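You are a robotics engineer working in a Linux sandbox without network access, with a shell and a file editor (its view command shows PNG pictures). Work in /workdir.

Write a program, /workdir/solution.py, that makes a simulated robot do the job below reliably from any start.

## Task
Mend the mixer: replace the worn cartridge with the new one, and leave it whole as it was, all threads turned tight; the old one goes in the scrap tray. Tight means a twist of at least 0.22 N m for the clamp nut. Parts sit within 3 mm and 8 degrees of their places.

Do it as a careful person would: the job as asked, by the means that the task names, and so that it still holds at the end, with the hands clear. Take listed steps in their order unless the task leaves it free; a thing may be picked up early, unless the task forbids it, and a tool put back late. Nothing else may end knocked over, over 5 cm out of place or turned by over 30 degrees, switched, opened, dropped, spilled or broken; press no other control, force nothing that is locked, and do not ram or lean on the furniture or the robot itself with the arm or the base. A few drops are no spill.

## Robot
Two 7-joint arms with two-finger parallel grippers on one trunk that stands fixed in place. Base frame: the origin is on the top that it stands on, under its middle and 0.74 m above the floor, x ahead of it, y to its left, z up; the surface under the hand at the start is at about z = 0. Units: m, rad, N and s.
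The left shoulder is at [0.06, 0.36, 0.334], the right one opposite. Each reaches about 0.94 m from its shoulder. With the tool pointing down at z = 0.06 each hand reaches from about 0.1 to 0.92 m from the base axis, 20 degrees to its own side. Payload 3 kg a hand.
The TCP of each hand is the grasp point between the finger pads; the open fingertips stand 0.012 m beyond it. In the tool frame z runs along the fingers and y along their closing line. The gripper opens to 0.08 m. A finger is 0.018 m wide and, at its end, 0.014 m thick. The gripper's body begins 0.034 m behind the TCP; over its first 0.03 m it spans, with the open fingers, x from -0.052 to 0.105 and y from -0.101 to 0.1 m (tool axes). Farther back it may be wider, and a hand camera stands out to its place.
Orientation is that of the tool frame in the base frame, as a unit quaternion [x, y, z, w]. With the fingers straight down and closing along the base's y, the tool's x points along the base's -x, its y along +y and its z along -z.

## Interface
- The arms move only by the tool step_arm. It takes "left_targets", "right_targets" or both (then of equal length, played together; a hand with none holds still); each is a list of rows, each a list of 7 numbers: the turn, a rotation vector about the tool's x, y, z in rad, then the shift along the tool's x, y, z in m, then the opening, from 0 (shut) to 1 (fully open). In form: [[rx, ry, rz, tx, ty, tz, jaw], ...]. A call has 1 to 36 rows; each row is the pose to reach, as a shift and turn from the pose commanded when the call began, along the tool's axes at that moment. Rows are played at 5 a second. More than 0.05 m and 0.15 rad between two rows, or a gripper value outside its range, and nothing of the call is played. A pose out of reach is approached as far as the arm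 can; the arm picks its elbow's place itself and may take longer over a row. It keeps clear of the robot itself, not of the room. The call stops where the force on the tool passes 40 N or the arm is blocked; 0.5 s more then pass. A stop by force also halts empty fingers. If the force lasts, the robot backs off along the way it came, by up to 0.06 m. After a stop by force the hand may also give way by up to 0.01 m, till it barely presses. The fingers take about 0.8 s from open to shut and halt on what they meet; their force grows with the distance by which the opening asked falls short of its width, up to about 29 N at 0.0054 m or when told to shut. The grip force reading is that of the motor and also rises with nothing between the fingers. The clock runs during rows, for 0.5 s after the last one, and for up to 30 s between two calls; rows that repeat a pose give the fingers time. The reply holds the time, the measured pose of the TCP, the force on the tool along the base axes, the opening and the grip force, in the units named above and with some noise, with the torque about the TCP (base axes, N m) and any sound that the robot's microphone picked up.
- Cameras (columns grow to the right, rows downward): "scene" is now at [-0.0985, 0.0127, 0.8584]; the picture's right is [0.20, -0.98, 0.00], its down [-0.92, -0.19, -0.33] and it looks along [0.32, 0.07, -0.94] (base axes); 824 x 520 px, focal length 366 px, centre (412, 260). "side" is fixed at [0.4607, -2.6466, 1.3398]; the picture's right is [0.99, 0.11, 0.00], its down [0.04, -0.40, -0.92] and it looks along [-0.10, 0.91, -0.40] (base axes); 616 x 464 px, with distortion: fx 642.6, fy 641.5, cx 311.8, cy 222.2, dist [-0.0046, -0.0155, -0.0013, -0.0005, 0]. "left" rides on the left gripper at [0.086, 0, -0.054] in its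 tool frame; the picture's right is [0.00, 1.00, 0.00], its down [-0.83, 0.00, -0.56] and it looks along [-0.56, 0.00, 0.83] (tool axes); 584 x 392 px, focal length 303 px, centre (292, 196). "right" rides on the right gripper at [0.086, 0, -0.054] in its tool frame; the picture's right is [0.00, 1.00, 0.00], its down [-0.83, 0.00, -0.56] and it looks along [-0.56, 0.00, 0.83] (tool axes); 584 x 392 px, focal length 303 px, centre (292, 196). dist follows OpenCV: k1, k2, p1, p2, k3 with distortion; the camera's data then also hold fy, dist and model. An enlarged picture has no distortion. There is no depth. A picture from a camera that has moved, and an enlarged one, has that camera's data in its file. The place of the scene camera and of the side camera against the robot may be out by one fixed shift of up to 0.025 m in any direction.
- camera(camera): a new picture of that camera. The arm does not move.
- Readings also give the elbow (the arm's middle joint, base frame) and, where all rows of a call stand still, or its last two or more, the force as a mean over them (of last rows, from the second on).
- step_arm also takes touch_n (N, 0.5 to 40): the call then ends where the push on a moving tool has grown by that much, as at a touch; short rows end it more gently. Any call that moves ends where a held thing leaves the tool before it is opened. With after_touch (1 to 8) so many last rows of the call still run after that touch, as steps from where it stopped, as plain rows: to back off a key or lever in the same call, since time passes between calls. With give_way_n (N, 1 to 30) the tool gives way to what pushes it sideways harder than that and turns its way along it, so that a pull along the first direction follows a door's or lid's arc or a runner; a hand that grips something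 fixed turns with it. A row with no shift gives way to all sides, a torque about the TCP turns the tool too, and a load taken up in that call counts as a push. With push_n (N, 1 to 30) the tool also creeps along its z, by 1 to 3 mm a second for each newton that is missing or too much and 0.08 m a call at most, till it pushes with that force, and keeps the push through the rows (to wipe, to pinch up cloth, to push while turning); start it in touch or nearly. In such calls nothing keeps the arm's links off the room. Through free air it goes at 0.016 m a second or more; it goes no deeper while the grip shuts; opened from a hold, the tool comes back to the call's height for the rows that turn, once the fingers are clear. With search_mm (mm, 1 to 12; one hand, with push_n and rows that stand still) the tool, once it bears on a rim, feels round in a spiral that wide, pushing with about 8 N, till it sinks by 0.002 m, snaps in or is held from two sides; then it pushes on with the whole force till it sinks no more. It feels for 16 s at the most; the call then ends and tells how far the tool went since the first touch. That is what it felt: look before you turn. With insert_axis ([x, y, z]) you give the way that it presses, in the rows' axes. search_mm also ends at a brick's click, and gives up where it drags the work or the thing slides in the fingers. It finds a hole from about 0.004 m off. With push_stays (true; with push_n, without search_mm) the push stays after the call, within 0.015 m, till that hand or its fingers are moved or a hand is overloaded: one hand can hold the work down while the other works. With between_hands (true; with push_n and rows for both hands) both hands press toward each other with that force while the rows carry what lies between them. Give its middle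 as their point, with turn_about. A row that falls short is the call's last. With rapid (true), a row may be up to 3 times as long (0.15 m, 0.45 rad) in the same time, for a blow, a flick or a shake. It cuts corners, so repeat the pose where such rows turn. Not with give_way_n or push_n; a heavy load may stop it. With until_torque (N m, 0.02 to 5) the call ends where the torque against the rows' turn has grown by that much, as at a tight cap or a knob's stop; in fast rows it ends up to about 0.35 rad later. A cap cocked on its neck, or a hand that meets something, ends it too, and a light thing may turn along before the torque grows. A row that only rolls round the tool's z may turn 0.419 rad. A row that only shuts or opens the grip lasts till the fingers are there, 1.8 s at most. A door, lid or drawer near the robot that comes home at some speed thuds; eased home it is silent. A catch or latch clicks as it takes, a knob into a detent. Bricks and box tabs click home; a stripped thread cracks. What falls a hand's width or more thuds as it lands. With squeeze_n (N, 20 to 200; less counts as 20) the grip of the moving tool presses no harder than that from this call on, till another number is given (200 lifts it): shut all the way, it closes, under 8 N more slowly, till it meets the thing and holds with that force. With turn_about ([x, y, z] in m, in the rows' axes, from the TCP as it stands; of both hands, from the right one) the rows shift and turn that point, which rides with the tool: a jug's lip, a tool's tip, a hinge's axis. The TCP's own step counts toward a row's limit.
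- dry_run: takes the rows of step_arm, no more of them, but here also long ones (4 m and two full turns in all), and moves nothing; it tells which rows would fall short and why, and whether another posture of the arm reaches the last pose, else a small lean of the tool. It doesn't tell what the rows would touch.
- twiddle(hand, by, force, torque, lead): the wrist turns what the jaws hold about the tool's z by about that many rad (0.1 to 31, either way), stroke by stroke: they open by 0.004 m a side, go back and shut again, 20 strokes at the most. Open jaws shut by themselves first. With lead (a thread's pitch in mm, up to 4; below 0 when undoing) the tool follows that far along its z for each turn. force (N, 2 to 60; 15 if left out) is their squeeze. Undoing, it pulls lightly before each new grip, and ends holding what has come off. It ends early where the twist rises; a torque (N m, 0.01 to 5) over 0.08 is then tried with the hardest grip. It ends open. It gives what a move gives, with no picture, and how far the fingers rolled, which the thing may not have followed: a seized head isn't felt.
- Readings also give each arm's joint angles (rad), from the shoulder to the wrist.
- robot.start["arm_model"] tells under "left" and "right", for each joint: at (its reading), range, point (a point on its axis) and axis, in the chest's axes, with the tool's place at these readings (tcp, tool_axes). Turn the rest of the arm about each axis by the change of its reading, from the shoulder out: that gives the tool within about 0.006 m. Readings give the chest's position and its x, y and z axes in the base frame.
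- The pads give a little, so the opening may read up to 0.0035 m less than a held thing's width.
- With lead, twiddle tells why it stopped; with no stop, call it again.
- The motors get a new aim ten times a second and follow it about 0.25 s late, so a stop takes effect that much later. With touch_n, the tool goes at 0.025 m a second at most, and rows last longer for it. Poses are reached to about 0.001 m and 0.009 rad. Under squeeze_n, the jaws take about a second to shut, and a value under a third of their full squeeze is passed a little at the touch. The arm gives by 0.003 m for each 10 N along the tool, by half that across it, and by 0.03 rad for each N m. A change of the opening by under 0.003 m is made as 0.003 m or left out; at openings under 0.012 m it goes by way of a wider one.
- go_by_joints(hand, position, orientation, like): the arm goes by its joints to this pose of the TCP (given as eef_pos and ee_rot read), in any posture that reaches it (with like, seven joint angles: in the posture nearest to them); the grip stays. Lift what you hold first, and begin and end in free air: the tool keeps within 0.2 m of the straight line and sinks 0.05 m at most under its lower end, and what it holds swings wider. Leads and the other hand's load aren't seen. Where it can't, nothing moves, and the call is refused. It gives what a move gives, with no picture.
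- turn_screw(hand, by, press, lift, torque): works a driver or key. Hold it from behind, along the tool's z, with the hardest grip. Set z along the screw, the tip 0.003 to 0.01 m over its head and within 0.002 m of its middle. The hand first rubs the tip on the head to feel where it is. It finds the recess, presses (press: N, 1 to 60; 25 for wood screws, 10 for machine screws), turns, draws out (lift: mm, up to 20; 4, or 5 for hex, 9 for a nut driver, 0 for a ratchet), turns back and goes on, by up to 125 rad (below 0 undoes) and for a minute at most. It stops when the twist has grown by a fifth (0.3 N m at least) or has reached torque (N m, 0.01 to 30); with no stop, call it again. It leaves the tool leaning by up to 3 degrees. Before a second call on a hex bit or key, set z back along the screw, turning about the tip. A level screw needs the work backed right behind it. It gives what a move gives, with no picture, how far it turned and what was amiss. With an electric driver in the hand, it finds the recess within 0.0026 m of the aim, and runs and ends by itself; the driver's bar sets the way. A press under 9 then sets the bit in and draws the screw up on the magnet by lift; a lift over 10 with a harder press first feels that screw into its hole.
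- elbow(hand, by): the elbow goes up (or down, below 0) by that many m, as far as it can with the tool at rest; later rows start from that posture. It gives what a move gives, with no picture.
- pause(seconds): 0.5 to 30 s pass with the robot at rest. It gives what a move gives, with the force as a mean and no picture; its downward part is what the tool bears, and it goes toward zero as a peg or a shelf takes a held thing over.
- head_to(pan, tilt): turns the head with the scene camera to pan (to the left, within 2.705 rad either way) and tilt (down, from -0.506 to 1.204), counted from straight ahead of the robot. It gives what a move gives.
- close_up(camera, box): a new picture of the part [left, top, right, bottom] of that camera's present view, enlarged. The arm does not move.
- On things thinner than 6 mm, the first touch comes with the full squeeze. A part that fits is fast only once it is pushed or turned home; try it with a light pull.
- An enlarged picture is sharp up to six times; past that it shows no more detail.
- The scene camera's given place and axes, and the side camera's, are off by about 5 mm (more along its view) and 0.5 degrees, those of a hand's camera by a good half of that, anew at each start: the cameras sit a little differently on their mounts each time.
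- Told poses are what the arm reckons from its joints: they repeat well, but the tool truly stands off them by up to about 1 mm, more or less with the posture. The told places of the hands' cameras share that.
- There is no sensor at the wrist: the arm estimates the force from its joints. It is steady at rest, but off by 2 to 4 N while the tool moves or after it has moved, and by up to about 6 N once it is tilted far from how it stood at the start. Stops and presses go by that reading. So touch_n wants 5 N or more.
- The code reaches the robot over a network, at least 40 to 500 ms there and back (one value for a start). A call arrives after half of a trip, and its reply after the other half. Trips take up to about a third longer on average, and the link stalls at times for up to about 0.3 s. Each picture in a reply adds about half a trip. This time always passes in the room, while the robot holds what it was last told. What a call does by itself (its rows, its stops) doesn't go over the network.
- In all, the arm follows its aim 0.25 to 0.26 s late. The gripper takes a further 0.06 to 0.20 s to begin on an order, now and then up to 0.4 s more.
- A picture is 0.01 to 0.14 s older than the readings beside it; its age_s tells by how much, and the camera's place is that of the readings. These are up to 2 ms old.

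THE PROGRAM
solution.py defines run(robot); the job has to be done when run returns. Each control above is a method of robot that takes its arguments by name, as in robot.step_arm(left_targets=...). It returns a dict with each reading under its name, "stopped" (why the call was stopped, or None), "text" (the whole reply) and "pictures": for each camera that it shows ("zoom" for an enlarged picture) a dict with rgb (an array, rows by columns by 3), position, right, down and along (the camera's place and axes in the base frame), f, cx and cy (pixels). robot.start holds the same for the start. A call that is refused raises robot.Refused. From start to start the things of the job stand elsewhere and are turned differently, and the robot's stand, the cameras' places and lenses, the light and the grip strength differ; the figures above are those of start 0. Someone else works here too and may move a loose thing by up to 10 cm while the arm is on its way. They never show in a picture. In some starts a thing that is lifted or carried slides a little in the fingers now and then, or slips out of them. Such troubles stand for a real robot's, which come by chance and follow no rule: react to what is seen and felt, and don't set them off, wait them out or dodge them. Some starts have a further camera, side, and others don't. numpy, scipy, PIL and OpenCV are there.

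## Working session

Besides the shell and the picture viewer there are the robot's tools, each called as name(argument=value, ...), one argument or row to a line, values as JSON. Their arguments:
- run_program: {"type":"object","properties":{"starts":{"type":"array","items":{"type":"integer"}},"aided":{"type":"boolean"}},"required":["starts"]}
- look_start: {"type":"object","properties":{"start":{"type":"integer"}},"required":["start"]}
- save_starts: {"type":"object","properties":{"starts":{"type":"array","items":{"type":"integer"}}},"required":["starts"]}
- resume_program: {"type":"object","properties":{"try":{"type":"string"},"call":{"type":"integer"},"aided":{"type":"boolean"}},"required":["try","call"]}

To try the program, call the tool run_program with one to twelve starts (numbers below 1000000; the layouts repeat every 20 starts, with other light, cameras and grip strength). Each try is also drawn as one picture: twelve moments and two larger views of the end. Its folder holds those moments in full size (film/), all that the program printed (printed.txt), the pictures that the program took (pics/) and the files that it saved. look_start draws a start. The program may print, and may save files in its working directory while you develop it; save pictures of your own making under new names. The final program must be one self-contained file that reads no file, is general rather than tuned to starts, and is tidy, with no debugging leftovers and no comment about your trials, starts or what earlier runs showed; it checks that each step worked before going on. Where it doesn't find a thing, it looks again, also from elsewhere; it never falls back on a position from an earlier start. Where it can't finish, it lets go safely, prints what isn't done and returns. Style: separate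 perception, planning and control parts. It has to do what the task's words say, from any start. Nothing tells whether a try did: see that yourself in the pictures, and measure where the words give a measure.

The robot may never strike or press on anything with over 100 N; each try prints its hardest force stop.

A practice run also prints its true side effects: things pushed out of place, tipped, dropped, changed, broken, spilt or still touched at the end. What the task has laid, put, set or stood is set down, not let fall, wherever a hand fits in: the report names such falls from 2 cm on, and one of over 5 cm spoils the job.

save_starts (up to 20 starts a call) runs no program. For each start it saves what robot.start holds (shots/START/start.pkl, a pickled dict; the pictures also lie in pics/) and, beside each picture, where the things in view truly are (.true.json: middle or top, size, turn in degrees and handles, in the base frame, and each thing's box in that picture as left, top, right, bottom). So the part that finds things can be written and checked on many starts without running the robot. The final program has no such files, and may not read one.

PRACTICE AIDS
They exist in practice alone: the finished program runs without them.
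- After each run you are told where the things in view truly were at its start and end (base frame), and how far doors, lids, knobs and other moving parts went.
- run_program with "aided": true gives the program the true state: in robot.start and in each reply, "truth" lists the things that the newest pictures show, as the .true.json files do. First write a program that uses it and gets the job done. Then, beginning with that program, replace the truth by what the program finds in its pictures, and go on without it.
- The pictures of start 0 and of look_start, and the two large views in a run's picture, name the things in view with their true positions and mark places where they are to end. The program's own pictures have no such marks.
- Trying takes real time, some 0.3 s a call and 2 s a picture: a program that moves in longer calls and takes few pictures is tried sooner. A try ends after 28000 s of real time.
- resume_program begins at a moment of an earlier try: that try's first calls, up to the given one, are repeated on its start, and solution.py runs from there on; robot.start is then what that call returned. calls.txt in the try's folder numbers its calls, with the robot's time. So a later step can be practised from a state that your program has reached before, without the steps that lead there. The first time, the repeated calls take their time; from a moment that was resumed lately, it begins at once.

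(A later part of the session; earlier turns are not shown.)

```bash
cd /workdir; cat src/40_reach.py; cat dev/trace.py
```

```text
# =============================================================================
# Planning: reach, clearance and routes
# =============================================================================

REACH = (0.305, 0.76)          # of the wrist from its shoulder, seen from above
TWIST_RANGE = (-2.0, 1.85)     # of the last joint, as far as the elbow stays up
INWARD = 1.6                   # the bearing from a shoulder past which the wrist is behind the mast
HANDEDNESS = {"left": 1, "right": -1}
FULL_OPENING = 0.08
HOVER = 0.08                   # how far back from its work a hand arrives and looks
TRAVEL_HEIGHT = 0.078          # whatever travels stays above all that stands loose on the bench
TOUCHING, ROOMY = 0.0015, 0.02


@dataclass(frozen=True)
class Move:
    """A pose for a hand to work in, and how wide its fingers are as it comes and goes."""
    side: str
    tool: Pose
    opening: float
    shift: np.ndarray = None   # the way that it is then to go, if any

    def is_like(self, other):
        return self.side == other.side and close_to(self.tool, other.tool, 0.03, 0.3)


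def close_to(pose, other, distance, angle):
    return (np.linalg.norm(pose.origin - other.origin) < distance
            and np.linalg.norm(turn_between(pose.axes, other.axes)) < angle)


def tool_axes(yaw, pitch=0.0, roll=0.0):
    """At zero the tool points down and its camera looks along x. Pitch raises the camera."""
    return Rotation.from_euler("ZXY", [yaw, roll, np.pi + pitch]).as_matrix()


def yaw_of(tool):
    return bearing(tool.axes[:, 1]) - np.pi / 2


def backed(tool, distance):
    return tool.shifted(-distance * tool.axes[:, 2])


def stance_of(side, tool):
    """A tool pose as seen from the shoulder: distance, bearing, height, twist, pitch and roll."""
    way, (x_up, y_up, z_up) = tool.origin - SHOULDERS[side], tool.axes[2]
    twist = HANDEDNESS[side] * wrap(yaw_of(tool) - bearing(way))
    return np.array([np.hypot(*way[:2]), bearing(way), way[2], twist, np.arctan2(x_up, -z_up),
                     np.arcsin(np.clip(y_up, -1, 1))])


def tool_at(side, stance):
    distance, azimuth, height, twist, pitch, roll = stance
    return Pose(SHOULDERS[side] + distance * unit(azimuth) + height * UP,
                tool_axes(azimuth + HANDEDNESS[side] * twist, pitch, roll))


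def rest_move(side):
    return Move(side, tool_at(side, [0.38, 0.32 * HANDEDNESS[side], 0.38, 0, 0, 0]), FULL_OPENING)


def strain(side, tool):
    """How awkward a pose is for this arm; infinite where it is out of reach."""
    distance, azimuth, _, twist, _, _ = stance_of(side, backed(tool, HINGE_BACK))
    if not (REACH[0] <= distance <= REACH[1] and TWIST_RANGE[0] <= twist <= TWIST_RANGE[1]
            and -HANDEDNESS[side] * azimuth <= INWARD):
        return np.inf
    return (0.02 * twist ** 2 + 0.1 * ramp(abs(twist), 1.55, 2.0)
            + 0.2 * ramp(distance, REACH[0] + 0.04, REACH[0]) + 0.2 * ramp(distance, 0.66, REACH[1]))


@lru_cache(maxsize=64)
def cloud(shape):
    return np.vstack([shape.points, shape.skin[0]])


@lru_cache(maxsize=64)
def hand_cloud(opening):
    """Points all over the hand, in the tool frame."""
    return np.vstack([cloud(fingers(opening)), cloud(HAND), cloud(WRIST)])


@lru_cache(maxsize=1)
def hand_corners():
    """The points of the hand that can be its lowest."""
    points = hand_cloud(FULL_OPENING)
    return points[ConvexHull(points).vertices]


@lru_cache(maxsize=64)
def corridor(opening):
    """Points that the hand passes on its way in from its hover pose."""
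    return np.vstack([hand_cloud(opening), hand_cloud(opening)[::3] - HOVER * UP]
                     + [cloud(HAND)[::2] - back * UP for back in (0.025, 0.05)]
                     + [fingers(opening).points - back * UP for back in (0.012, 0.025, 0.04)])


def forearm_cloud(side, tool):
    """Points all over the forearm, as it stands with the elbow up."""
    pivot, along = backed(tool, HINGE_BACK).origin, tool.axes[:, 2]
    home = SHOULDERS[side] - pivot
    slope = np.interp(np.hypot(*home[:2]), REACH, (1.1, 0.45))
    to_elbow = np.cos(slope) * unit(bearing(home)) + np.sin(slope) * UP
    level = np.cross(to_elbow, UP)
    hinge = np.cross(along, to_elbow) + 1e-6 * level
    hinge *= np.sign(hinge @ level) / np.linalg.norm(hinge)
    forearm = Pose(pivot + HINGE_OFFSET * np.cross(hinge, along),
                   np.column_stack([to_elbow, hinge, np.cross(to_elbow, hinge)]))
    return forearm.outer(cloud(FOREARM))


def gaps(obstacles, points, enough=ROOMY):
    """The least distance of the points from each obstacle, counted up to enough."""
    least = np.full(len(obstacles), enough)
    for index, (shape, pose) in enumerate(obstacles):
        local = pose.inner(points)
        near = ((local > shape.low - enough) & (local < shape.high + enough)).all(1)
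        if near.any():
            least[index] = min(enough, shape.distance(local[near]).min())
    return least


def crowding(obstacles, points):
    """A cost for coming near things; infinite where the points touch one, or the bench."""
    if points[:, 2].min() < TOUCHING:
        return np.inf
    room = gaps(obstacles, points)
    return np.inf if (room < TOUCHING).any() else 0.4 * np.sum((1 - room / ROOMY) ** 3)


def but_trunk(obstacles):
    return [thing for thing in obstacles if thing[0] not in (MAST, ARM_COLUMN)]


def crowding_of(obstacles, move, hand=corridor):
    """The cost of a move for what the hand and the forearm come near."""
    return (crowding(obstacles, move.tool.outer(hand(move.opening)))
            + crowding(but_trunk(obstacles), forearm_cloud(move.side, move.tool)))


def cheapest_first(offers, surcharge):
    """The options of (cost, option) pairs, in the order of cost plus surcharge. The surcharge is
    only worked out as far as needed; an infinite one rules an option out."""
    waiting = []
    for index, (cost, option) in enumerate(sorted(offers, key=lambda offer: offer[0])):
        while waiting and waiting[0][0] <= cost + 0.03:
            yield heapq.heappop(waiting)[2]
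        total = cost + surcharge(option) if cost < np.inf else cost
        if total < np.inf:
            heapq.heappush(waiting, (total, index, option))
    yield from (option for _, _, option in sorted(waiting))


def stances_along(corners, stride=0.03, swing=0.12):
    """Stances in short steps through these corners, without the first."""
    steps = []
    for start, end in zip(corners, corners[1:]):
        out, round_, up, twist, pitch, roll = np.abs(end - start)
        count = max(np.linalg.norm([out, round_ * max(start[0], end[0]), up]) / stride,
                    np.linalg.norm([round_ + twist, pitch, roll]) / swing)
        steps += list(np.linspace(start, end, int(np.ceil(count)) + 1)[1:])
    return steps


def plan_routes(obstacles, side, start, goal, points):
    """Ways from a stance to a tool pose: up, across as low as the things on the way allow, and
    down. points: the hand and its load, in the tool frame. The robot minds its own trunk."""
    obstacles, end = but_trunk(obstacles), stance_of(side, goal)
    lower, higher = sorted([start[2], end[2]])

    def clouds(stances):
        tools = [tool_at(side, stance) for stance in stances]
        return np.vstack([tool.outer(points) for tool in tools]
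                         + [forearm_cloud(side, tool) for tool in tools])

    def raise_clear(track):
        """Lift a level track until the way is free. Gives how far that is over both its ends."""
        swept = clouds([track[0], *stances_along(track, 0.02, 0.15)])
        for rise in np.arange(max(0.0, TRAVEL_HEIGHT - swept[:, 2].min()), 0.3, 0.012):
            if (gaps(obstacles, swept + rise * UP) >= wanted).all():
                track[:, 2] += rise
                upright = stances_along([start, track[0]]) + stances_along([track[-1], end])
                free = (gaps(obstacles, clouds([end, *upright])) >= np.minimum(wanted, 0.004)).all()
                return max(0.0, track[0, 2] - higher) if free and track[0, 2] < 0.45 else np.inf
        return np.inf

    wanted = np.minimum(*(gaps(obstacles, clouds([stance])) for stance in (start, end))) - 0.002
    turn_first, turn_last = np.r_[start[:3], end[3:]], np.r_[end[:3], start[3:]]
    farther, nearer = ((start + end) / 2 + [out, 0, 0, 0, 0, 0] for out in (0.07, -0.08))
    nearer[0] = max(nearer[0], REACH[0] + 0.01)
    offers = []
    for cost, height in [(0.0, higher)] + [(0.2, lower)] * int(higher > lower + 0.05):
        for rank, between in enumerate(([], [turn_first], [turn_last], [nearer], [farther])):
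            track = np.array([start, *between, end])
            track[:, 2] = height
            offers.append((cost + 0.03 * rank, track))
    for track in cheapest_first(offers, raise_clear):
        yield [tool_at(side, stance) for stance in stances_along([start, *track, end])]
# ---- dev tracing
import builtins, time as _time, traceback as _tb, functools as _ft
np.set_printoptions(suppress=True,precision=1,linewidth=200)
_LOG=open('log.txt','w'); _S=dict(truth={},t=0,n=0,job=None,depth=0,cpu=_time.process_time())
_NAMES={'mixer lever':'lever','cover sleeve':'sleeve','clamp nut':'nut','pressure ring':'ring','worn cartridge':'old','new cartridge':'new','scrap tray':'tray'}
def log(*a): builtins.print(f"{_S['n']:4d} {_S['t']:6.1f}",'  '*_S['depth'],*a,file=_LOG,flush=True)
class _Robot:
    def __init__(s,r): s._r=r; s.start=r.start; s.Refused=r.Refused; s._take(r.start)
    def _take(s,rep):
        _S['t']=rep.get('time_s',_S['t'])
        for t in rep.get('truth') or []:
            if t['name'] in _NAMES: _S['truth'][_NAMES[t['name']]]=dict(t,at=_S['n'])
    def __getattr__(s,k):
        def f(**a):
            _S['n']+=1
            try: rep=getattr(s._r,k)(**a)
            except s.Refused as e: log('REFUSED',k,str(e)[:200]); raise
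            s._take(rep); txt=rep['text']; j=_S['job']
            notes=[l[l.find('(row'):][:110] if k=='dry_run' else l[:150] for l in txt.split('\n') if l.startswith(('heard','fingers rolled')) or 'out of reach' in l or 'fall short' in l or (a.get('search_mm') and 'search' in l)]
            st=rep.get('stopped') or ''
            if (notes or st or k in('twiddle','elbow','go_by_joints') or 'push_n' in a) and j:
                sd=j.arm.side
                log('.',k,{x:y for x,y in a.items() if x in('push_n','search_mm','touch_n')} or '','TOUCH' if 'as much as' in st else st[:110],*notes,*((np.array(rep[sd+'_eef_pos'])*1000,rep[sd+'_contact_force'],'q',*np.round(rep[sd+'_joint angles'][:3],2)) if k!='dry_run' else ()))
            return rep
        return f
def _err(n,pose):
    t=_S['truth'].get(n)
    if pose is None: return 'None'
    s=f"at{pose.origin*1000} tilt {np.degrees(pose.tilt):.0f}"
    if t is None or 'centre' not in t: return s
    P=pose.outer(PARTS[n].shape.points); c=(P.min(0)+P.max(0))/2
    if t['tilt']<8:
        h=np.radians(t['yaw']-90); o=np.array([*t['centre'][:2],t['foot_top_z'][0]])-unit(h)*{'lever':.0298,'new':.0015,'old':.0015}.get(n,0)
        s+=f" ERR{(pose.origin-o)*1000}"+(f" dh {np.degrees(wrap(pose.heading-h)):.1f}" if n in('lever','new') else '')
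    else: s+=f" ERR~{(pose.outer(PARTS[n].shape.middle)-t['centre'])*1000}"
    return s+f" (true tilt {t['tilt']}{'' if t['at']>=_S['n']-1 else ' stale'})"
def _wrap(owner,name,after=None,quiet=False):
    f=owner[name] if isinstance(owner,dict) else getattr(owner,name)
    @_ft.wraps(f)
    def g(*a,**k):
        if not quiet: log('>',name,*[x if isinstance(x,(str,list)) else x*1000 for x in a if isinstance(x,(str,np.ndarray))]); _S['depth']+=1
        try: r=f(*a,**k)
        except SETBACKS as e:
            if not getattr(e,'_l',0): log('!!',name,e if isinstance(e,Trouble) else _tb.format_exc()); e._l=1
            raise
        finally: _S['depth']-=not quiet
        if after: log('=',name,after(r,*a,**k))
        return r
    owner.__setitem__(name,g) if isinstance(owner,dict) else setattr(owner,name,g)
for _n in 'set_aside scrap fit finish pick_up put_on_bench put_in_tray recover insert survey unwind unscrew screw_down draw_out make_room'.split(): _wrap(Job,_n)
_wrap(Job,'calibrate',lambda r,j,s:f"{j.cameras[s].mount.origin*1000} {Rotation.from_matrix(j.cameras[s].mount.axes).as_rotvec()*1000} mixer {j.world.mixer.origin*1000} {np.degrees(j.world.mixer.heading):.1f} "+_err('sleeve',j.world.seat('sleeve')),True)
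_wrap(Job,'inspect',lambda r,j,n,s:f'm{r[0]:.2f} '+_err(n,r[1]))
_wrap(Job,'go',lambda r,j,*a,**k:f"{r.side} {r.tool.origin*1000} twist,pitch,roll {np.degrees(stance_of(r.side,r.tool)[3:]).round()} q {' '.join('%.2f'%x for x in j.arm.joints[:3])}",True)
_wrap(Job,'check_hold',lambda r,j:f"{j.load} {j.held.origin*1000} lean {np.degrees(lean_of(j.held)):.1f} o {j.arm.opening} "+_err(j.load,j.arm.tool@j.held),True)
_G=globals(); _best=best_of
def best_of(s,least):
    _S['merit']=f"m{s[0].merit:.2f}({s[0].edges:.2f},{s[0].colour:.2f},{s[0].shown:.2f})" if s else 'none'; return _best(s,least)
_wrap(_G,'find_again',lambda r,v,n,*a,**k:f"{n} {_S['merit']} "+_err(n,r),True)
_wrap(_G,'find_in_hand',lambda r,*a:_S['merit']+(' NOT SEEN' if r is None else ''),True)
_wrap(_G,'find_tray',lambda r,*a:f"{_S['merit']} {None if r is None else r.origin*1000} true {_S['truth'].get('tray',{}).get('top')}",True)
_wrap(_G,'examine',lambda r,v,w,n,*a:f"{n} {len(v)} m{r[0]:.2f} "+_err(n,r[1][-1]),True)
_wrap(_G,'turn_to_tab',lambda r,v,p,*a:f"lead {r[1]:.1f} "+_err('new',p[-1].turned(r[0]*p[-1].axes[:,2])),True)
_wrap(_G,'measure_on_mixer',lambda r,v,n,*a:f"{n} m{r.merit:.2f} "+_err(n,r.pose),True)
_wrap(_G,'find_anywhere',lambda r,v,w,n,*a:f"{n} "+' | '.join(f"m{s.merit:.2f} {(s.pose.origin*1000).round()} t{np.degrees(s.pose.tilt):.0f}" for s in r[:3])+f" TRUE {_S['truth'].get(n,{}).get('centre')} {_S['truth'].get(n,{}).get('tilt')}",True)
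_wrap(_G,'is_bare',lambda r,*a:str(r),True)
import pickle as _pk
_REC=[]
def _plain(x):
    if isinstance(x,View): return ('View',x.told.origin,x.centre,x.focal,_plain(x.camera),_plain(x.told))
    if isinstance(x,Pose): return ('Pose',x.origin,x.axes)
    if isinstance(x,World): return ('World',{k:_plain(v) for k,v in vars(x).items() if k not in('bench','bare')})
    if isinstance(x,Shape): return ('Shape',next((k for k,v in _G.items() if v is x),None) or next((k for k,v in PARTS.items() if v.shape is x),None) or 2*float(x.blocks[0].pose.origin[1]-x.blocks[0].half[1]))
    if isinstance(x,dict): return {k:_plain(v) for k,v in x.items()}
    if isinstance(x,(list,tuple)): return [_plain(v) for v in x]
    return x
def _record(name):
    f=_G[name]
    def g(*a):
        _REC.append(dict(fn=name,n=_S['n'],args=_plain(a),truth=dict(_S['truth']))); return f(*a)
    _G[name]=g
for _n in 'find_in_hand find_again examine measure_on_mixer find_anywhere fit_mount plan_grasps plan_drags'.split(): _record(_n)
_init=Job.__init__
def _init2(s,r): _init(s,r); _S['job']=s
Job.__init__=_init2
_run=run
def run(robot):
    try: _run(_Robot(robot))
    except Exception: log(_tb.format_exc()); builtins.print(_tb.format_exc()[-900:])
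    _pk.dump(_REC,open('rec.pkl','wb')); builtins.print('cpu',round(_time.process_time()-_S['cpu']),'calls',_S['n'])
```

```bash
cd /workdir; W=175 ./lg 038_start60 | grep -B22 'passed its limit' | head -80; cat dev/p_drop.py
```

```text
 321 735.7 = inspect m0.68 at[423.7 -45.8 17.5] tilt 90 ERR~[ 1.8 0.2 -2.2] (true tilt 90)
 324 745.4 > unwind
 326 753.5 . go_by_joints [379.8 -1.5 330.5] [-1.7, 1.8, 0.2] q 0.84 -0.2 0.0
 329 760.3 = go right [391.4 -12.9 17.4] twist,pitch,roll [ 92. -12. -0.] q 0.81 0.27 0.05
 330 760.3 = find_again new m0.01(0.04,0.00,1.00) None
 330 760.3 > inspect new [398.8 -20.8 15.8]
 332 764.9 = go right [398.8 -20.8 130.2] twist,pitch,roll [23. -0. -0.] q 0.50 0.17 0.27
 333 764.9 = examine new 1 m0.01 at[397.9 -69.6 20.7] tilt 90 ERR~[38.3 46.8 1.1] (true tilt 90)
 333 764.9 = inspect m0.01 at[397.9 -69.6 20.7] tilt 90 ERR~[38.3 46.8 1.1] (true tilt 90)
 335 770.3 = go right [398.8 -20.8 240. ] twist,pitch,roll [23. -0. -0.] q 0.49 -0.08 0.29
 336 770.3 = find_anywhere new m0.59 [ 411. -116. 20.] t90 | m0.16 [284. -2. 96.] t19 TRUE [0.386, -0.093, 0.018] 90
 336 770.3 > inspect new [383.5 -94.3 19. ]
 338 775.3 = go right [383.5 -94.3 130.2] twist,pitch,roll [17. -0. -0.] q 0.43 0.03 0.25
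 339 775.3 = examine new 1 m0.65 at[ 412.3 -117.5 17.2] tilt 90 ERR~[-0.6 -1.7 -2.6] (true tilt 90 stale)
 341 783.1 = go right [385.4 -94.7 110.4] twist,pitch,roll [-73. -0. 0.] q 0.43 0.09 0.24
 342 783.1 = examine new 2 m0.65 at[ 412.8 -117.4 17.1] tilt 90 ERR~[-0.2 -1.7 -2.6] (true tilt 90 stale)
 342 783.1 = inspect m0.65 at[ 412.6 -117.4 17.1] tilt 90 ERR~[-0.4 -1.7 -2.7] (true tilt 90 stale)
 342 783.1 !! go no hand gets there
 342 783.1 > make_room new
 342 783.1 > draw_out new
 344 790.5 = go right [ 400. -106.6 46. ] twist,pitch,roll [14. -0. -0.] q 0.46 0.05 0.18
 347 797.0 . step_arm {'touch_n': 7.0} TOUCH [ 400. -106.1 47.1] [0.0, 1.9, -0.2] q 0.51 0.3 0.1
 348 798.8 . step_arm stopped in row 6 (right hand): the force on the tool passed its limit at 40 N (the readings are from after the [413.1 -99.7 46.8] [0.3, 1.6, 1.0] q 0.5 0
 348 798.8 !! draw_out the right hand was stopped: stopped in row 6 (right hand): the force on the tool passed its limit at 40 N (the readings are from after the stop); the co
 348 798.8 > recover
 350 802.1 > fit new
 350 802.1 > pick_up new
 350 802.1 > inspect new [404.1 -87.1 15.3]
 352 803.6 = go right [404.1 -87.1 130.2] twist,pitch,roll [16. -0. -0.] q 0.47 0.07 0.20
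 353 803.6 = examine new 1 m0.48 at[ 419.7 -115.9 20. ] tilt 89 ERR~[ 6.4 -0.6 0.7] (true tilt 90 stale)
 355 809.4 = go right [392.4 -93.6 113.7] twist,pitch,roll [-74. -0. 0.] q 0.43 0.09 0.23
 356 809.4 = examine new 2 m0.62 at[ 421.5 -116.5 17.1] tilt 90 ERR~[ 8. -1.3 -2.6] (true tilt 90 stale)
 356 809.4 = inspect m0.62 at[ 421.4 -116.3 17.1] tilt 90 ERR~[ 8. -1.2 -2.6] (true tilt 90 stale)
 356 809.4 !! go no hand gets there
 356 809.4 > make_room new
 356 809.4 > draw_out new
 358 816.8 = go right [ 408.7 -105.8 46.2] twist,pitch,roll [14. -0. -0.] q 0.47 0.07 0.15
 361 823.3 . step_arm {'touch_n': 7.0} TOUCH [ 408.9 -105.8 46.7] [-0.3, 2.2, 1.9] q 0.51 0.32 0.09
 362 826.0 . step_arm stopped in row 10 (right hand): the force on the tool passed its limit at 40 N (the readings are from after th [409.2 -74.6 46.7] [-0.8, 0.8, -0.1] q 0.5
 362 826.0 !! draw_out the right hand was stopped: stopped in row 10 (right hand): the force on the tool passed its limit at 40 N (the readings are from after the stop); the c
_rng=np.random.default_rng(); _drops={}; _atravel=Arm.travel; _jtravel=Job.travel
DROPS=dict(lever=1,sleeve=1,nut=1,ring=1,old=1,new=2)
def _travel(self,move,back=0.0):
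    name=self.load
    if name and not _S.get('rescuing') and _drops.get(name,0)<DROPS[name] and _rng.random()<.5:
        def cutshort(arm,poses,opening=None):
            Arm.travel=_atravel
            k=int(_rng.integers(1,max(2,min(len(poses),20)))); rows=arm.rows((poses+poses[-1:]*3)[:k+2])
            for row in rows[arm.side+'_targets'][k-1:]: row[6]=1.0
            arm.call('step_arm',**rows); arm.set_opening(0.0); _drops[name]=_drops.get(name,0)+1
            log('DROPPED',name,arm.tool.origin*1000); raise Slipped('(dropped for practice)')
        Arm.travel=cutshort
    try: return _jtravel(self,move,back)
    finally: Arm.travel=_atravel
Job.travel=_travel
TRIES=8
```

```bash
cd /workdir; W=175 ./lg 038_start68 | grep -B14 'passed its limit' | head -90
```

```text
 378 842.9 = check_hold lever [-0. 0. 16.8] lean 0.2 o 0.048 at[299.6 260.2 80.3] tilt 0 ERR[-1.1 0.3 -0.7] dh 0.7 (true tilt 0)
 380 850.5 . step_arm {'touch_n': 7.0} TOUCH [300.4 260. 15.9] [-0.2, -1.7, 0.6] q 1.02 0.84 0.2
 383 854.2 = find_again lever m0.55(0.55,1.00,1.00) at[300.2 260.2 -0.5] tilt 0 ERR[-1.4 0.3 -0.5] dh 0.4 (true tilt 0)
 383 854.2 > inspect old [393.7 119.4 15.7]
 385 857.7 = go right [393.7 119.4 130.2] twist,pitch,roll [33. -0. -0.] q 0.72 0.41 0.24
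 386 857.7 = examine old 1 m0.64 at[367.2 95.6 17.5] tilt 90 ERR~[-0.7 -1.7 -1.2] (true tilt 90)
 388 865.3 = go right [393.3 119.3 110.8] twist,pitch,roll [-57. -0. 0.] q 0.47 0.50 0.50
 389 865.3 = examine old 2 m0.63 at[367.4 95.8 17.3] tilt 90 ERR~[-0.4 -1.5 -1.4] (true tilt 90)
 389 865.3 = inspect m0.63 at[367.4 95.7 17.3] tilt 90 ERR~[-0.5 -1.6 -1.4] (true tilt 90)
 389 865.3 !! go no hand gets there
 389 865.3 > make_room old
 389 865.3 > draw_out old
 391 872.2 = go right [379.3 106.9 46.2] twist,pitch,roll [11. -0. 0.] q 0.64 0.38 0.32
 394 878.8 . step_arm {'touch_n': 7.0} TOUCH [379.8 107.4 46. ] [0.4, -1.2, 1.5] q 0.7 0.57 0.25
 395 881.0 . step_arm stopped in row 8 (right hand): the force on the tool passed its limit at 40 N (the readings are from after the [379.6 129.7 46.4] [0.3, 0.4, 0.6] q 0.73 
 395 881.0 !! draw_out the right hand was stopped: stopped in row 8 (right hand): the force on the tool passed its limit at 40 N (the readings are from after the stop); the co
--
 403 891.6 = find_anywhere old m0.55 [368. 116. 20.] t89 | m0.18 [370. 655. 20.] t90 | m0.00 [282. -0. 68.] t0 TRUE [0.394, 0.142, 0.017] 90
 403 891.6 > inspect old [393.4 140.6 19.1]
 405 896.6 = go right [393.4 140.6 130.2] twist,pitch,roll [11. -0. 0.] q 0.68 0.46 0.31
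 406 896.6 = examine old 1 m0.63 at[368. 116.4 17. ] tilt 90 ERR~[ 0.1 -2. -1.7] (true tilt 90)
 408 903.7 = go right [394.1 140. 110.3] twist,pitch,roll [-79. -0. 0.] q 0.43 0.56 0.56
 409 903.7 = examine old 2 m0.59 at[368. 116.5 16.8] tilt 90 ERR~[ 0.1 -1.8 -1.9] (true tilt 90)
 409 903.7 = inspect m0.59 at[368. 116.4 16.8] tilt 90 ERR~[ 0.1 -1.9 -1.8] (true tilt 90)
 409 903.7 > survey
 413 915.2 = find_tray m0.50(0.50,0.83,1.00) [ 164.9 -142.3 0. ] true [0.166, -0.141, 0.004]
 413 915.2 > pick_up old
 413 915.2 !! go no hand gets there
 413 915.2 > make_room old
 413 915.2 > draw_out old
 416 927.3 = go right [380.6 127.6 45.7] twist,pitch,roll [12. -0. 0.] q 0.33 0.51 0.67
 419 933.7 . step_arm {'touch_n': 7.0} stopped in row 5 (right hand): the force on the tool passed its limit at 40 N (the readings are from after the [380.7 127. 46.5] [-1.4, 
 419 933.7 !! draw_out the right hand was stopped: stopped in row 5 (right hand): the force on the tool passed its limit at 40 N (the readings are from after the stop); the co
--
 424 939.2 = examine old 1 m0.65 at[368. 116.6 17.1] tilt 90 ERR~[ 0.1 -1.6 -1.6] (true tilt 90)
 426 946.7 = go right [394.1 140.4 110.4] twist,pitch,roll [-79. -0. 0.] q 0.15 0.72 0.88
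 427 946.7 = examine old 2 m0.60 at[367.9 117.1 16.9] tilt 90 ERR~[-0.1 -1.2 -1.8] (true tilt 90)
 427 946.7 = inspect m0.60 at[368. 116.9 16.9] tilt 90 ERR~[-0. -1.4 -1.7] (true tilt 90)
 427 946.7 > survey
 431 958.0 = find_tray m0.50(0.50,0.83,1.00) [ 164.9 -142.5 0. ] true [0.166, -0.141, 0.004]
 431 958.0 > pick_up old
 431 958.0 !! go no hand gets there
 431 958.0 > make_room old
 431 958.0 > draw_out old
 434 970.7 > unwind
 436 977.6 . go_by_joints [381.3 129. 330. ] [-0.3, -0.7, -0.7] q 0.95 0.12 0.04
 438 980.8 = go right [380.1 127.4 45.9] twist,pitch,roll [12. -0. 0.] q 0.98 0.41 0.01
 441 987.6 . step_arm {'touch_n': 7.0} TOUCH [380. 128.1 46. ] [-0.1, 0.2, 0.4] q 0.97 0.58 0.02
 442 990.5 . step_arm stopped in row 11 (right hand): the force on the tool passed its limit at 40 N (the readings are from after th [380.2 163.4 46. ] [0.2, 0.1, 0.6] q 1.0 0
 442 990.5 !! draw_out the right hand was stopped: stopped in row 11 (right hand): the force on the tool passed its limit at 40 N (the readings are from after the stop); the c
```

```bash
cd /workdir; W=170 ./lg 038_start61 | grep -v 'examine\|dry' | grep -n 'DROPPED\|!!' | head -30; cat runs/038_start61/printed.txt | tail -12; ls runs/038_start61
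```

```text
29: 58 115.4 DROPPED sleeve [207.2 61.1 183.2]
30: 58 115.4 !! go (dropped for practice)
85: 189 455.9 DROPPED nut [222.1 258.4 179.7]
86: 189 455.9 !! go (dropped for practice)
101: 213 497.8 DROPPED ring [224.5 244.3 168.9]
102: 213 497.8 !! go (dropped for practice)
121: 246 567.4 DROPPED old [236.4 10.7 164.5]
122: 246 567.4 !! go (dropped for practice)
134: 261 596.4 !! go no hand gets there
143: 276 627.5 !! go no hand gets there
152: 290 658.5 !! go no hand gets there
161: 304 686.2 !! go no hand gets there
164: 304 686.2 !! go no hand gets there
181: 335 750.0 !! go no hand gets there
190: 349 780.4 !! go no hand gets there
221: 415 912.8 DROPPED new [181.2 46. 164.6]
222: 415 912.8 !! go (dropped for practice)
237: 440 955.4 DROPPED new [208.2 -47.4 104.5]
238: 440 955.4 !! go (dropped for practice)
294: 540 1158.9 !! go a part slipped out of the right hand
306: 556 1185.2 !! go no hand gets there
318: 579 1246.4 !! go no hand gets there
426: 761 1597.8 !! go no hand gets there
429: 761 1597.8 !! go no hand gets there
445: 789 1654.6 !! go no hand gets there
448: 789 1654.6 !! go no hand gets there
451: 794 1667.5 !! make_room no hand gets at the clamp nut
464: 810 1695.1 !! go no hand gets there
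467: 810 1695.1 !! go no hand gets there
471: 820 1720.6 !! make_room a part slipped out of the right hand
trying again: (dropped for practice)
trying again: (dropped for practice)
trying again: a part slipped out of the right hand
trying again: no hand gets at the clamp nut
trying again: a part slipped out of the right hand
trying again: no hand gets at the clamp nut
trying again: no hand gets at the clamp nut
trying again: no hand gets at the clamp nut
trying again: no hand gets at the clamp nut
trying again: no hand gets at the clamp nut
Stopped: no hand gets at the clamp nut. Not done: fit the clamp nut; fit the cover sleeve; fit the lever; see that the worn cartridge is in the tray, and clear the hands
cpu 235 calls 869
calls.txt
film
film.png
log.txt
pics
printed.txt
rec.pkl
solution.py
```

```bash
cd /workdir; W=170 ./lg 038_start66 | grep -v 'examine\|dry' | grep -n 'DROPPED\|!!' | head -30; cat runs/038_start66/printed.txt | tail -12; cat dev/t_why.py
```

```text
16: 35 69.9 DROPPED lever [419.1 39.2 152.6]
17: 35 69.9 !! go (dropped for practice)
32: 56 111.8 DROPPED sleeve [419.4 119.2 99.8]
33: 56 111.8 !! go (dropped for practice)
56: 118 291.5 DROPPED nut [284.2 184.1 180. ]
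57: 118 291.5 !! go (dropped for practice)
72: 142 334.7 DROPPED ring [400.4 200.9 95.3]
73: 142 334.7 !! go (dropped for practice)
109: 199 439.5 DROPPED new [234.5 112.6 163.6]
110: 199 439.5 !! go (dropped for practice)
125: 220 483.0 !! go no hand gets there
128: 230 483.0 !! go no hand gets there
129: 230 483.0 !! make_room no hand gets at the new cartridge
137: 237 495.8 !! go no hand gets there
140: 247 495.8 !! go no hand gets there
141: 247 495.8 !! make_room no hand gets at the new cartridge
149: 254 508.8 !! go no hand gets there
152: 264 508.8 !! go no hand gets there
153: 264 508.8 !! make_room no hand gets at the new cartridge
161: 271 523.1 !! go no hand gets there
175: 300 562.7 !! go no hand gets there
178: 310 562.7 !! go no hand gets there
179: 310 562.7 !! make_room no hand gets at the new cartridge
187: 317 576.1 !! go no hand gets there
201: 347 621.9 !! go no hand gets there
212: 378 669.8 !! go no hand gets there
227: 440 743.6 !! go no hand gets there
230: 440 743.6 !! go no hand gets there
231: 440 743.6 !! make_room no hand gets at the new cartridge
241: 462 772.4 !! go no hand gets there
trying again: (dropped for practice)
trying again: (dropped for practice)
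trying again: (dropped for practice)
trying again: (dropped for practice)
trying again: no hand gets at the new cartridge
trying again: no hand gets at the new cartridge
trying again: no hand gets at the new cartridge
trying again: no hand gets at the new cartridge
trying again: no hand gets at the new cartridge
trying again: no hand gets at the new cartridge
Stopped: no hand gets at the new cartridge. Not done: fit the new cartridge; fit the pressure ring; fit the clamp nut; fit the cover sleeve; fit the lever; see that the worn cartridge is in the tray, and clear the hands
cpu 116 calls 487
from rec import *
import collections
r=Run(sys.argv[1]); N=int(sys.argv[2])
for n,a,truth in r.calls('plan_grasps'):
    if n==N:
        w,name,takers=a[:3]
        print(name,takers,a[3:]); 
        for k,p in w.loose.items(): print(k,p.origin*1000,np.degrees(p.tilt).round(),np.degrees(p.heading).round())
        print('mixer',w.mixer.origin*1000,'tray',w.tray.origin*1000,'leaflet',w.leaflet.origin*1000,'str',w.strangers)
        import time; t=time.time(); ms=list(plan_grasps(*a)); print(len(ms),'moves',time.time()-t)
        for m in ms[:10]: print(m.side,m.tool.origin*1000,np.degrees(stance_of(m.side,m.tool)[3:]).round(),m.opening)
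        pose=w.loose[name]; C=collections.Counter(); obstacles=w.obstacles(name)
        names={id(v.shape):k for k,v in PARTS.items()}; names.update({id(v):k for k,v in G.items() if isinstance(v,Shape)})
        for cost,tool in slanted_holds(name,pose):
            if tool.outer(hand_corners())[:,2].min()<TOUCHING: C['low']+=1; continue
            held=tool.inverse()@pose
            if not layings(name,held): C['nolay']+=1; continue
            for side in SHOULDERS:
                if strain(side,tool)==np.inf: C['reach']+=1; continue
                o=finger_room(name)[1]
                if not can_close(name,pose,tool,o): C['close']+=1; continue
                pts=tool.outer(corridor(o))
                g=gaps(obstacles,pts)
                bad=tuple(names.get(id(obstacles[i][0])) for i in np.flatnonzero(g<TOUCHING))
                C[('hit',)+bad+(('floor',) if pts[:,2].min()<TOUCHING else ())]+=1
        print(C); break
```

```bash
cd /workdir; W=165 ./lg 038_start61 | grep -v 'examine\|dry' | sed -n 290,470p
```

```text
 538 1155.6 = find_in_hand m0.56(0.56,0.98,0.86)
 538 1155.6 = check_hold new [-0. 0. 49.1] lean -0.2 o 0.023 at[ 404.4 -203.1 80. ] tilt 0 ERR[0.3 0.4 0. ] dh 0.4 (true tilt 0)
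 538 1155.6 > insert new
 540 1158.9 . step_arm stopped in row 6 (right hand): the held thing left the tool; the commanded pose is now the measured one heard: thud [ 404.7 -203.3 278.5] [-0.
 540 1158.9 !! go a part slipped out of the right hand
 540 1158.9 > recover
 542 1162.0 > fit new
 542 1162.0 > pick_up new
 544 1164.1 = go right [ 404.8 -203.3 240. ] twist,pitch,roll [-21. -0. 0.] q 0.47 -0.38 -0.05
 545 1164.1 = find_anywhere new m0.55 [ 395. -186. 20.] t90 | m0.00 [182. 100. 68.] t0 TRUE [0.376, -0.155, 0.016] 90
 545 1164.1 > inspect new [ 375.7 -156.7 19. ]
 547 1168.3 = go right [ 360.3 -193.6 220.2] twist,pitch,roll [-39. -0. 0.] q 0.56 -0.46 -0.06
 551 1175.8 > unwind
 553 1180.5 . go_by_joints [304.6 -95.8 329.6] [0.0, -0.8, -0.5] q 0.8 -0.59 0.02
 555 1185.2 = go right [ 283.2 -119. 173.7] twist,pitch,roll [70. -0. 0.] q 0.54 -0.39 0.35
 556 1185.2 = inspect m0.59 at[ 394.9 -185.8 16.8] tilt 90 ERR~[ 0.2 -1. -0.8] (true tilt 90)
 556 1185.2 !! go no hand gets there
 556 1185.2 > make_room new
 556 1185.2 > draw_out new
 558 1193.9 = go right [ 386.8 -173.7 49. ] twist,pitch,roll [97. 46. 0.] q 0.33 0.17 -0.24
 561 1200.1 . step_arm {'touch_n': 7.0} TOUCH [ 388.5 -177.5 49.5] [0.4, 0.3, -1.9] q 0.44 0.33 -0.17
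 563 1207.3 > inspect new [ 376.2 -220. 15.2]
 566 1213.5 = go right [ 376.2 -220. 130.2] twist,pitch,roll [-21. -0. 0.] q 0.56 -0.15 -0.16
 569 1221.9 = go right [ 359.3 -244.1 142.2] twist,pitch,roll [66. -0. 0.] q 0.25 -0.28 0.14
 573 1233.5 > unwind
 575 1239.5 . go_by_joints [ 395.6 -229.5 329.6] [-0.5, -1.2, -0.1] q 0.36 -0.59 0.01
 578 1246.4 = go right [ 360. -242.3 139.6] twist,pitch,roll [-114. -0. 0.] q 0.79 -0.29 -0.51
 579 1246.4 = inspect m0.57 at[ 393.3 -206.1 16.6] tilt 89 ERR~[-0.6 -1.4 -2.4] (true tilt 90)
 579 1246.4 !! go no hand gets there
 579 1246.4 > make_room new
 579 1246.4 > draw_out new
 581 1253.7 = go right [ 381.9 -192.9 45.9] twist,pitch,roll [-40. -0. 0.] q 0.73 -0.09 -0.27
 584 1259.9 . step_arm {'touch_n': 7.0} TOUCH [ 382.4 -192.9 46.7] [-0.2, 0.1, 0.4] q 0.67 0.22 -0.14
 586 1266.8 > inspect new [ 394.8 -238.5 15.6]
 588 1269.4 = go right [ 394.8 -238.5 130.2] twist,pitch,roll [-25. -0. 0.] q 0.49 -0.13 -0.16
 592 1278.6 = go right [ 399. -252.9 110.2] twist,pitch,roll [63. -0. 0.] q 0.16 -0.05 0.15
 593 1278.6 = inspect m0.69 at[ 421.6 -280. 17.1] tilt 91 ERR~[ 0. -1. -2.9] (true tilt 90)
 595 1282.3 = go right [ 391.8 -245. 16.6] twist,pitch,roll [69. -8. 0.] q 0.05 -0.01 0.26
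 596 1282.3 = find_again new m0.61(0.61,0.97,1.00) at[ 421.9 -280.5 16.5] tilt 90 ERR~[ 0.1 -1.6 -3.2] (true tilt 90)
 604 1296.6 = find_in_hand m0.57(0.57,0.84,0.69)
 604 1296.6 = check_hold new [-46.2 -0.4 6.8] lean -81.7 o 0.023 at[ 414.6 -272.1 100.1] tilt 90 ERR~[ 0.3 -1.8 -2.3] (true tilt 90)
 604 1296.6 > put_on_bench
 607 1306.0 = go right [210. -34.4 20.9] twist,pitch,roll [95. -8. 0.] q 1.09 0.00 0.06
 608 1306.0 = is_bare True
 609 1306.0 = find_in_hand m0.58(0.59,0.76,0.69)
 609 1306.0 = check_hold new [-46.2 -0.5 6.9] lean -81.7 o 0.023 at[240.6 -52.6 99.6] tilt 90 ERR~[ 0.6 -2.1 -2.8] (true tilt 90)
 614 1318.5 > pick_up new
 614 1318.5 > inspect new [220.2 -39.9 14.7]
 616 1323.0 > unwind
 618 1327.5 . go_by_joints [220.8 -37.6 330.1] [-0.2, 0.4, 0.8] q 1.11 -0.58 -0.0
 620 1330.8 = go right [220.2 -39.9 130.2] twist,pitch,roll [18. -0. 0.] q 1.00 -0.13 0.11
 623 1338.1 = go right [219.2 -39.3 110.5] twist,pitch,roll [-71. -0. 0.] q 1.14 -0.05 -0.03
 624 1338.1 = inspect m0.64 at[249.4 -57.9 17.6] tilt 91 ERR~[ 0.4 -1.4 -2.7] (true tilt 90)
 627 1347.8 > unwind
 629 1354.0 . go_by_joints [189.3 -21.8 330.3] [0.6, -0.2, 0.5] q 1.18 -0.58 0.03
 632 1360.9 = go right [209.1 -33.5 20.5] twist,pitch,roll [ 97. -16. 0.] q -0.42 -0.18 1.74
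 633 1360.9 = find_again new m0.52(0.52,0.77,1.00) at[249.9 -57.8 17.3] tilt 91 ERR~[ 0.8 -1.5 -2.9] (true tilt 90)
 641 1374.7 = find_in_hand m0.30(0.39,0.57,0.77) NOT SEEN
 641 1374.7 = check_hold new [-44.4 0.1 16. ] lean -74.7 o 0.023 at[230.3 -45.9 98.3] tilt 91 ERR~[ 0.2 -1.6 -2.9] (true tilt 90)
 641 1374.7 > put_on_bench
 644 1388.3 = go right [ 402.2 -202.3 48. ] twist,pitch,roll [70. 72. 0.] q 0.01 0.68 -0.07
 645 1388.3 = is_bare True
 646 1388.3 = find_in_hand m0.55(0.62,0.66,0.81)
 646 1388.3 = check_hold new [-44.4 -0.5 16.9] lean -73.4 o 0.023 at[ 455.5 -254.7 25.6] tilt 2 ERR[-0.3 0.1 -0.4] dh 89.3 (true tilt 2)
 648 1395.3 . step_arm {'touch_n': 7.0} TOUCH [ 405.2 -204.6 47.1] [-0.1, 3.3, -2.3] q 0.07 0.65 -0.02
 650 1398.9 > pick_up new
 650 1398.9 > inspect new [ 402. -201.1 34.8]
 653 1407.2 = go right [ 402. -201.1 130.2] twist,pitch,roll [-43. -0. 0.] q 0.35 -0.08 0.09
 654 1407.2 = turn_to_tab lead 5.0 at[ 403.8 -203.5 -0.3] tilt 0 ERR[ 0. 0.3 -0.3] dh -0.2 (true tilt 0)
 657 1414.9 = go right [ 383.9 -248.3 160. ] twist,pitch,roll [42. -0. 0.] q 0.03 -0.29 0.35
 658 1414.9 = turn_to_tab lead 10.7 at[ 404.3 -203.6 -0.2] tilt 0 ERR[ 0.5 0.2 -0.2] dh -0.3 (true tilt 0)
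 658 1414.9 = inspect m0.70 at[ 404.1 -203.5 -0.2] tilt 0 ERR[ 0.3 0.4 -0.2] dh -0.3 (true tilt 0)
 660 1421.9 = go right [ 404.1 -203.6 45.8] twist,pitch,roll [-39. -0. 0.] q 0.30 -0.06 0.13
 661 1421.9 = find_again new m0.72(0.72,0.95,1.00) at[ 404.1 -203.4 -0.2] tilt 0 ERR[ 0.4 0.4 -0.2] dh -0.2 (true tilt 0)
 669 1435.9 = find_in_hand m0.63(0.63,0.99,0.83)
 669 1435.9 = check_hold new [ 0.2 0.1 46.5] lean -0.4 o 0.0237 at[ 404.2 -203.4 80.7] tilt 0 ERR[ 0.4 0.4 -1.3] dh -0.2 (true tilt 0)
 669 1435.9 > put_on_bench
 671 1442.3 = go right [199.8 -39.5 46.6] twist,pitch,roll [-39. 0. 0.] q 0.74 -0.15 0.47
 672 1442.3 = is_bare True
 673 1442.3 = find_in_hand m0.61(0.61,0.95,0.83)
 673 1442.3 = check_hold new [ 0.2 0. 45.9] lean -0.4 o 0.0237 at[199.1 -40.1 80.6] tilt 0 ERR[-0.6 0.4 -0.4] dh 0.2 (true tilt 0)
 675 1449.8 . step_arm {'touch_n': 7.0} TOUCH [199.8 -39.7 45.7] [0.2, -0.9, 1.2] q 0.8 0.22 0.24
 677 1453.4 > pick_up new
 677 1453.4 > inspect new [200.4 -38.6 35. ]
 679 1455.7 > unwind
 681 1460.1 . go_by_joints [204.5 -30.2 330. ] [0.2, -0.3, 0.5] q 1.13 -0.59 0.02
 683 1463.6 = go right [200.4 -38.6 130.2] twist,pitch,roll [-24. -0. 0.] q 1.19 -0.14 -0.04
 684 1463.6 = turn_to_tab lead 6.6 at[200.5 -40.9 -0.2] tilt 0 ERR[-0.1 -0.5 -0.2] dh -0.8 (true tilt 0)
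 686 1469.9 = go right [202.1 -41.3 130.1] twist,pitch,roll [88. -0. 0.] q 0.93 -0.15 0.25
 687 1469.9 = turn_to_tab lead 15.3 at[200.4 -40.5 -0.1] tilt 0 ERR[-0.2 -0.1 -0.1] dh -0.2 (true tilt 0)
 687 1469.9 = inspect m0.71 at[200.4 -40.6 -0.1] tilt 0 ERR[-0.2 -0.2 -0.1] dh -0.2 (true tilt 0)
 689 1474.0 = go right [200.5 -40.7 48.9] twist,pitch,roll [81. 0. 0.] q 0.95 -0.14 0.23
 690 1474.0 = find_again new m0.66(0.66,0.96,1.00) at[200.5 -40.5 -0.2] tilt 0 ERR[-0.1 -0.1 -0.2] dh -0.7 (true tilt 0)
 698 1488.2 = find_in_hand m0.59(0.59,0.98,0.87)
 698 1488.2 = check_hold new [ 0.7 -0.1 48.9] lean 0.1 o 0.023 at[199.6 -40.1 79.5] tilt 0 ERR[ 0. 0.4 -0.5] dh -0.7 (true tilt 0)
 698 1488.2 > insert new
 700 1493.8 = go right [182.1 100.8 163.9] twist,pitch,roll [-15. -0. 0.] q 1.07 0.08 0.24
 701 1493.8 = find_in_hand m0.61(0.61,0.90,0.87)
 701 1493.8 = check_hold new [ 0.7 -0.3 49.3] lean 0.1 o 0.023 at[183. 100.5 115. ] tilt 0 ERR[-0.5 0.5 -1. ] dh -0.6 (true tilt 0)
 705 1501.2 . step_arm {'touch_n': 7.0} TOUCH [181.9 101.5 124.2] [0.0, -0.5, 1.7] q 1.07 0.18 0.23
 706 1501.2 = find_in_hand m0.54(0.54,0.93,0.70)
 706 1501.2 = check_hold new [ 0.7 -0.5 50.9] lean 0.1 o 0.023 at[182.2 100.9 73.3] tilt 0 ERR[-0.3 0. -0.7] dh 3.4 (true tilt 0)
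 707 1506.5 . step_arm {'push_n': 6.0} [181.8 101. 118.6] [-1.4, -3.1, 6.1] q 1.06 0.19 0.24
 708 1507.8 . step_arm {'touch_n': 7.0} TOUCH [181.9 101. 118.6] [0.0, -0.5, 1.3] q 1.06 0.19 0.24
 711 1511.4 = measure_on_mixer new m0.65 at[181.8 100.1 67.8] tilt 0 ERR[ 0.4 0.2 -0.2] dh 0.4 (true tilt 0)
 711 1511.4 > fit ring
 711 1511.4 > pick_up ring
 713 1515.3 = go right [204.3 185.7 22.2] twist,pitch,roll [-29. 4. 5.] q 1.04 0.48 0.26
 714 1515.3 = find_again ring m0.45(0.45,1.00,1.00) at[203.5 181.9 6.9] tilt 21 ERR~[-0.6 -0.2 -0.5] (true tilt 158)
 722 1529.4 = find_in_hand m0.69(0.69,0.98,1.00)
 722 1529.4 = check_hold ring [ 1.3 -0.2 15.8] lean 17.4 o 0.0371 at[209.8 189.9 84.8] tilt 23 ERR~[-0.2 0.9 -0.6] (true tilt 157)
 722 1529.4 > put_on_bench
 725 1537.9 = go right [216.5 -39.6 15.9] twist,pitch,roll [ 64. -17. 0.] q -0.26 -0.41 1.82
 726 1537.9 = is_bare True
 727 1537.9 = find_in_hand m0.63(0.65,0.74,1.00)
 727 1537.9 = check_hold ring [ 1.6 0. 16.1] lean 17.4 o 0.0371 at[195.7 -39.3 76.1] tilt 1 ERR~[ 0.7 -0.4 -0.9] (true tilt 179)
 729 1545.0 . step_arm {'touch_n': 7.0} TOUCH [216.6 -39.9 15.7] [0.8, 0.0, 2.0] q -1.18 -0.49 2.66
 732 1548.5 = find_again ring m0.66(0.66,1.00,1.00) at[218.5 -39.5 -0.1] tilt 0 ERR~[-0.4 0.5 -0.1] (true tilt 180)
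 732 1548.5 > pick_up ring
 734 1551.7 > unwind
 736 1557.3 . go_by_joints [219.8 -37.6 329.9] [-1.0, 1.3, 0.6] q 1.08 -0.59 0.03
 738 1561.4 = go right [218.6 -39.5 14.4] twist,pitch,roll [40. 0. 0.] q 0.85 0.01 0.26
 739 1561.4 = find_again ring m0.64(0.64,1.00,1.00) at[218.5 -39.3 0.1] tilt 0 ERR~[-0.5 0.7 0.1] (true tilt 180)
 747 1575.7 = find_in_hand m0.52(0.52,0.99,1.00)
 747 1575.7 = check_hold ring [ 0.3 -0. 14.4] lean 0.2 o 0.0362 at[218.3 -39.5 79.8] tilt 0 ERR~[ 0.4 0.5 -0.2] (true tilt 180)
 747 1575.7 > insert ring
 749 1579.2 = go right [182.1 100.5 167.9] twist,pitch,roll [26. -0. -0.] q 1.01 0.06 0.30
 750 1579.2 = find_in_hand m0.52(0.52,0.98,0.96)
 750 1579.2 = check_hold ring [ 0.3 -0.1 17.4] lean 0.2 o 0.0358 at[181.7 99. 150.9] tilt 0 ERR~[-0.3 0. -0.1] (true tilt 180)
 754 1586.9 . step_arm {'touch_n': 7.0} TOUCH [181.2 101.1 117.2] [0.2, -1.2, 1.3] q 1.02 0.2 0.28
 757 1590.3 = measure_on_mixer ring m0.45 at[181.8 100.5 100.4] tilt 0 ERR~[-0.2 -0.5 0.4] (true tilt 180)
 757 1590.3 > fit nut
 757 1590.3 > pick_up nut
 757 1590.3 > inspect sleeve [260.3 319.8 19.7]
 760 1597.8 = go right [260.3 319.8 111. ] twist,pitch,roll [-84. -0. 0.] q 0.84 0.85 0.56
 761 1597.8 = inspect m0.65 at[261.4 319.7 0.6] tilt 0 ERR[ 0.4 -0.3 0.6] (true tilt 0)
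 761 1597.8 !! go no hand gets there
 761 1597.8 > make_room nut
 761 1597.8 > draw_out nut
 761 1597.8 !! go no hand gets there
 763 1606.5 = go right [261.3 319.8 16.6] twist,pitch,roll [-53. -4. -0.] q 0.87 0.82 0.48
 764 1606.5 = find_again sleeve m0.58(0.58,1.00,1.00) at[261.3 319.6 0.9] tilt 0 ERR[ 0.3 -0.4 0.9] (true tilt 0 stale)
 772 1620.9 = find_in_hand m0.47(0.47,1.00,0.88)
 772 1620.9 = check_hold sleeve [ 1.7 0.2 17.1] lean 4.6 o 0.0541 at[264.7 314.7 78.4] tilt 0 ERR[ 3.7 -5.3 78.4] (true tilt 0 stale)
 772 1620.9 > put_on_bench
 775 1630.5 = go right [220.4 -40. 17.3] twist,pitch,roll [48. -5. 0.] q 0.30 -0.02 0.80
 776 1630.5 = is_bare True
 777 1630.5 = find_in_hand m0.51(0.51,0.99,0.88)
 777 1630.5 = check_hold sleeve [ 1.7 0.3 17.1] lean 4.6 o 0.0541 at[212.7 -40.5 80.9] tilt 0 ERR[-1.3 0.5 -0.1] (true tilt 0)
 779 1637.7 . step_arm {'touch_n': 7.0} TOUCH [220.6 -40.1 17.2] [-0.1, -0.3, 1.7] q 0.53 0.39 0.34
 782 1641.3 = find_again sleeve m0.63(0.63,1.00,1.00) at[220.4 -40.1 0.6] tilt 0 ERR[-0.6 -0.1 0.6] (true tilt 0)
 782 1641.3 > inspect nut [159.9 324.3 10.7]
 785 1649.4 = go right [252.3 286. 166. ] twist,pitch,roll [-84. -0. 0.] q 0.76 0.67 0.62
 788 1654.6 = go right [159.9 125.1 225.9] twist,pitch,roll [-12. -0. 0.] q 0.68 -0.01 0.68
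 789 1654.6 = inspect m0.66 at[159.8 324.2 21.7] tilt 180 ERR~[ 0.8 -0.7 -0.3] (true tilt 180 stale)
 789 1654.6 !! go no hand gets there
 789 1654.6 > make_room nut
 789 1654.6 > draw_out nut
 789 1654.6 !! go no hand gets there
 793 1667.5 = go right [260.8 240.1 15.8] twist,pitch,roll [66. -0. -0.] q 0.82 0.64 0.46
 794 1667.5 = find_again lever m0.55(0.55,0.97,0.85) at[246.2 232.3 -0.3] tilt 0 ERR[ 0.7 0.6 -0.3] dh -2.5 (true tilt 0 stale)
 794 1667.5 !! make_room no hand gets at the clamp nut
 794 1667.5 > recover
 796 1671.3 > fit nut
 796 1671.3 > pick_up nut
 796 1671.3 > inspect nut [159.8 324.3 10.7]
 799 1678.2 = go right [252.2 286. 166. ] twist,pitch,roll [-84. -0. 0.] q 0.53 0.82 0.92
 802 1683.4 > unwind
 804 1688.2 . go_by_joints [159.2 125.4 330.5] [-0.5, -0.4, 0.6] q 1.32 -0.15 0.04
 806 1690.7 = go right [159.8 125.2 226. ] twist,pitch,roll [-12. -0. 0.] q 1.31 -0.01 0.06
 807 1690.7 = inspect m0.66 at[159.8 324.3 21.7] tilt 180 ERR~[ 0.8 -0.7 -0.3] (true tilt 180 stale)
 807 1690.7 > inspect lever [231.3 237.3 15. ]
 809 1695.1 = go right [238.9 218.8 150.2] twist,pitch,roll [-40. -0. 0.] q 1.25 0.41 0.02
 810 1695.1 = inspect m0.78 at[246. 231.8 0.2] tilt 0 ERR[0.5 0.1 0.2] dh -0.7 (true tilt 0 stale)
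 810 1695.1 !! go no hand gets there
 810 1695.1 > make_room nut
 810 1695.1 > draw_out nut
 810 1695.1 !! go no hand gets there
 812 1707.2 = go right [245.9 231.7 16.2] twist,pitch,roll [66. -0. 0.] q 1.42 0.55 -0.15
 813 1707.2 = find_again lever m0.65(0.65,1.00,0.97) at[246. 232.1 -0.3] tilt 0 ERR[ 0.5 0.4 -0.3] dh -0.2 (true tilt 0 stale)
 820 1720.6 . step_arm stopped in row 5 (right hand): the held thing left the tool; the commanded pose is now the measured one [245.5 231.7 75.5] [-1.0, 0.9, 0.3] q 
```

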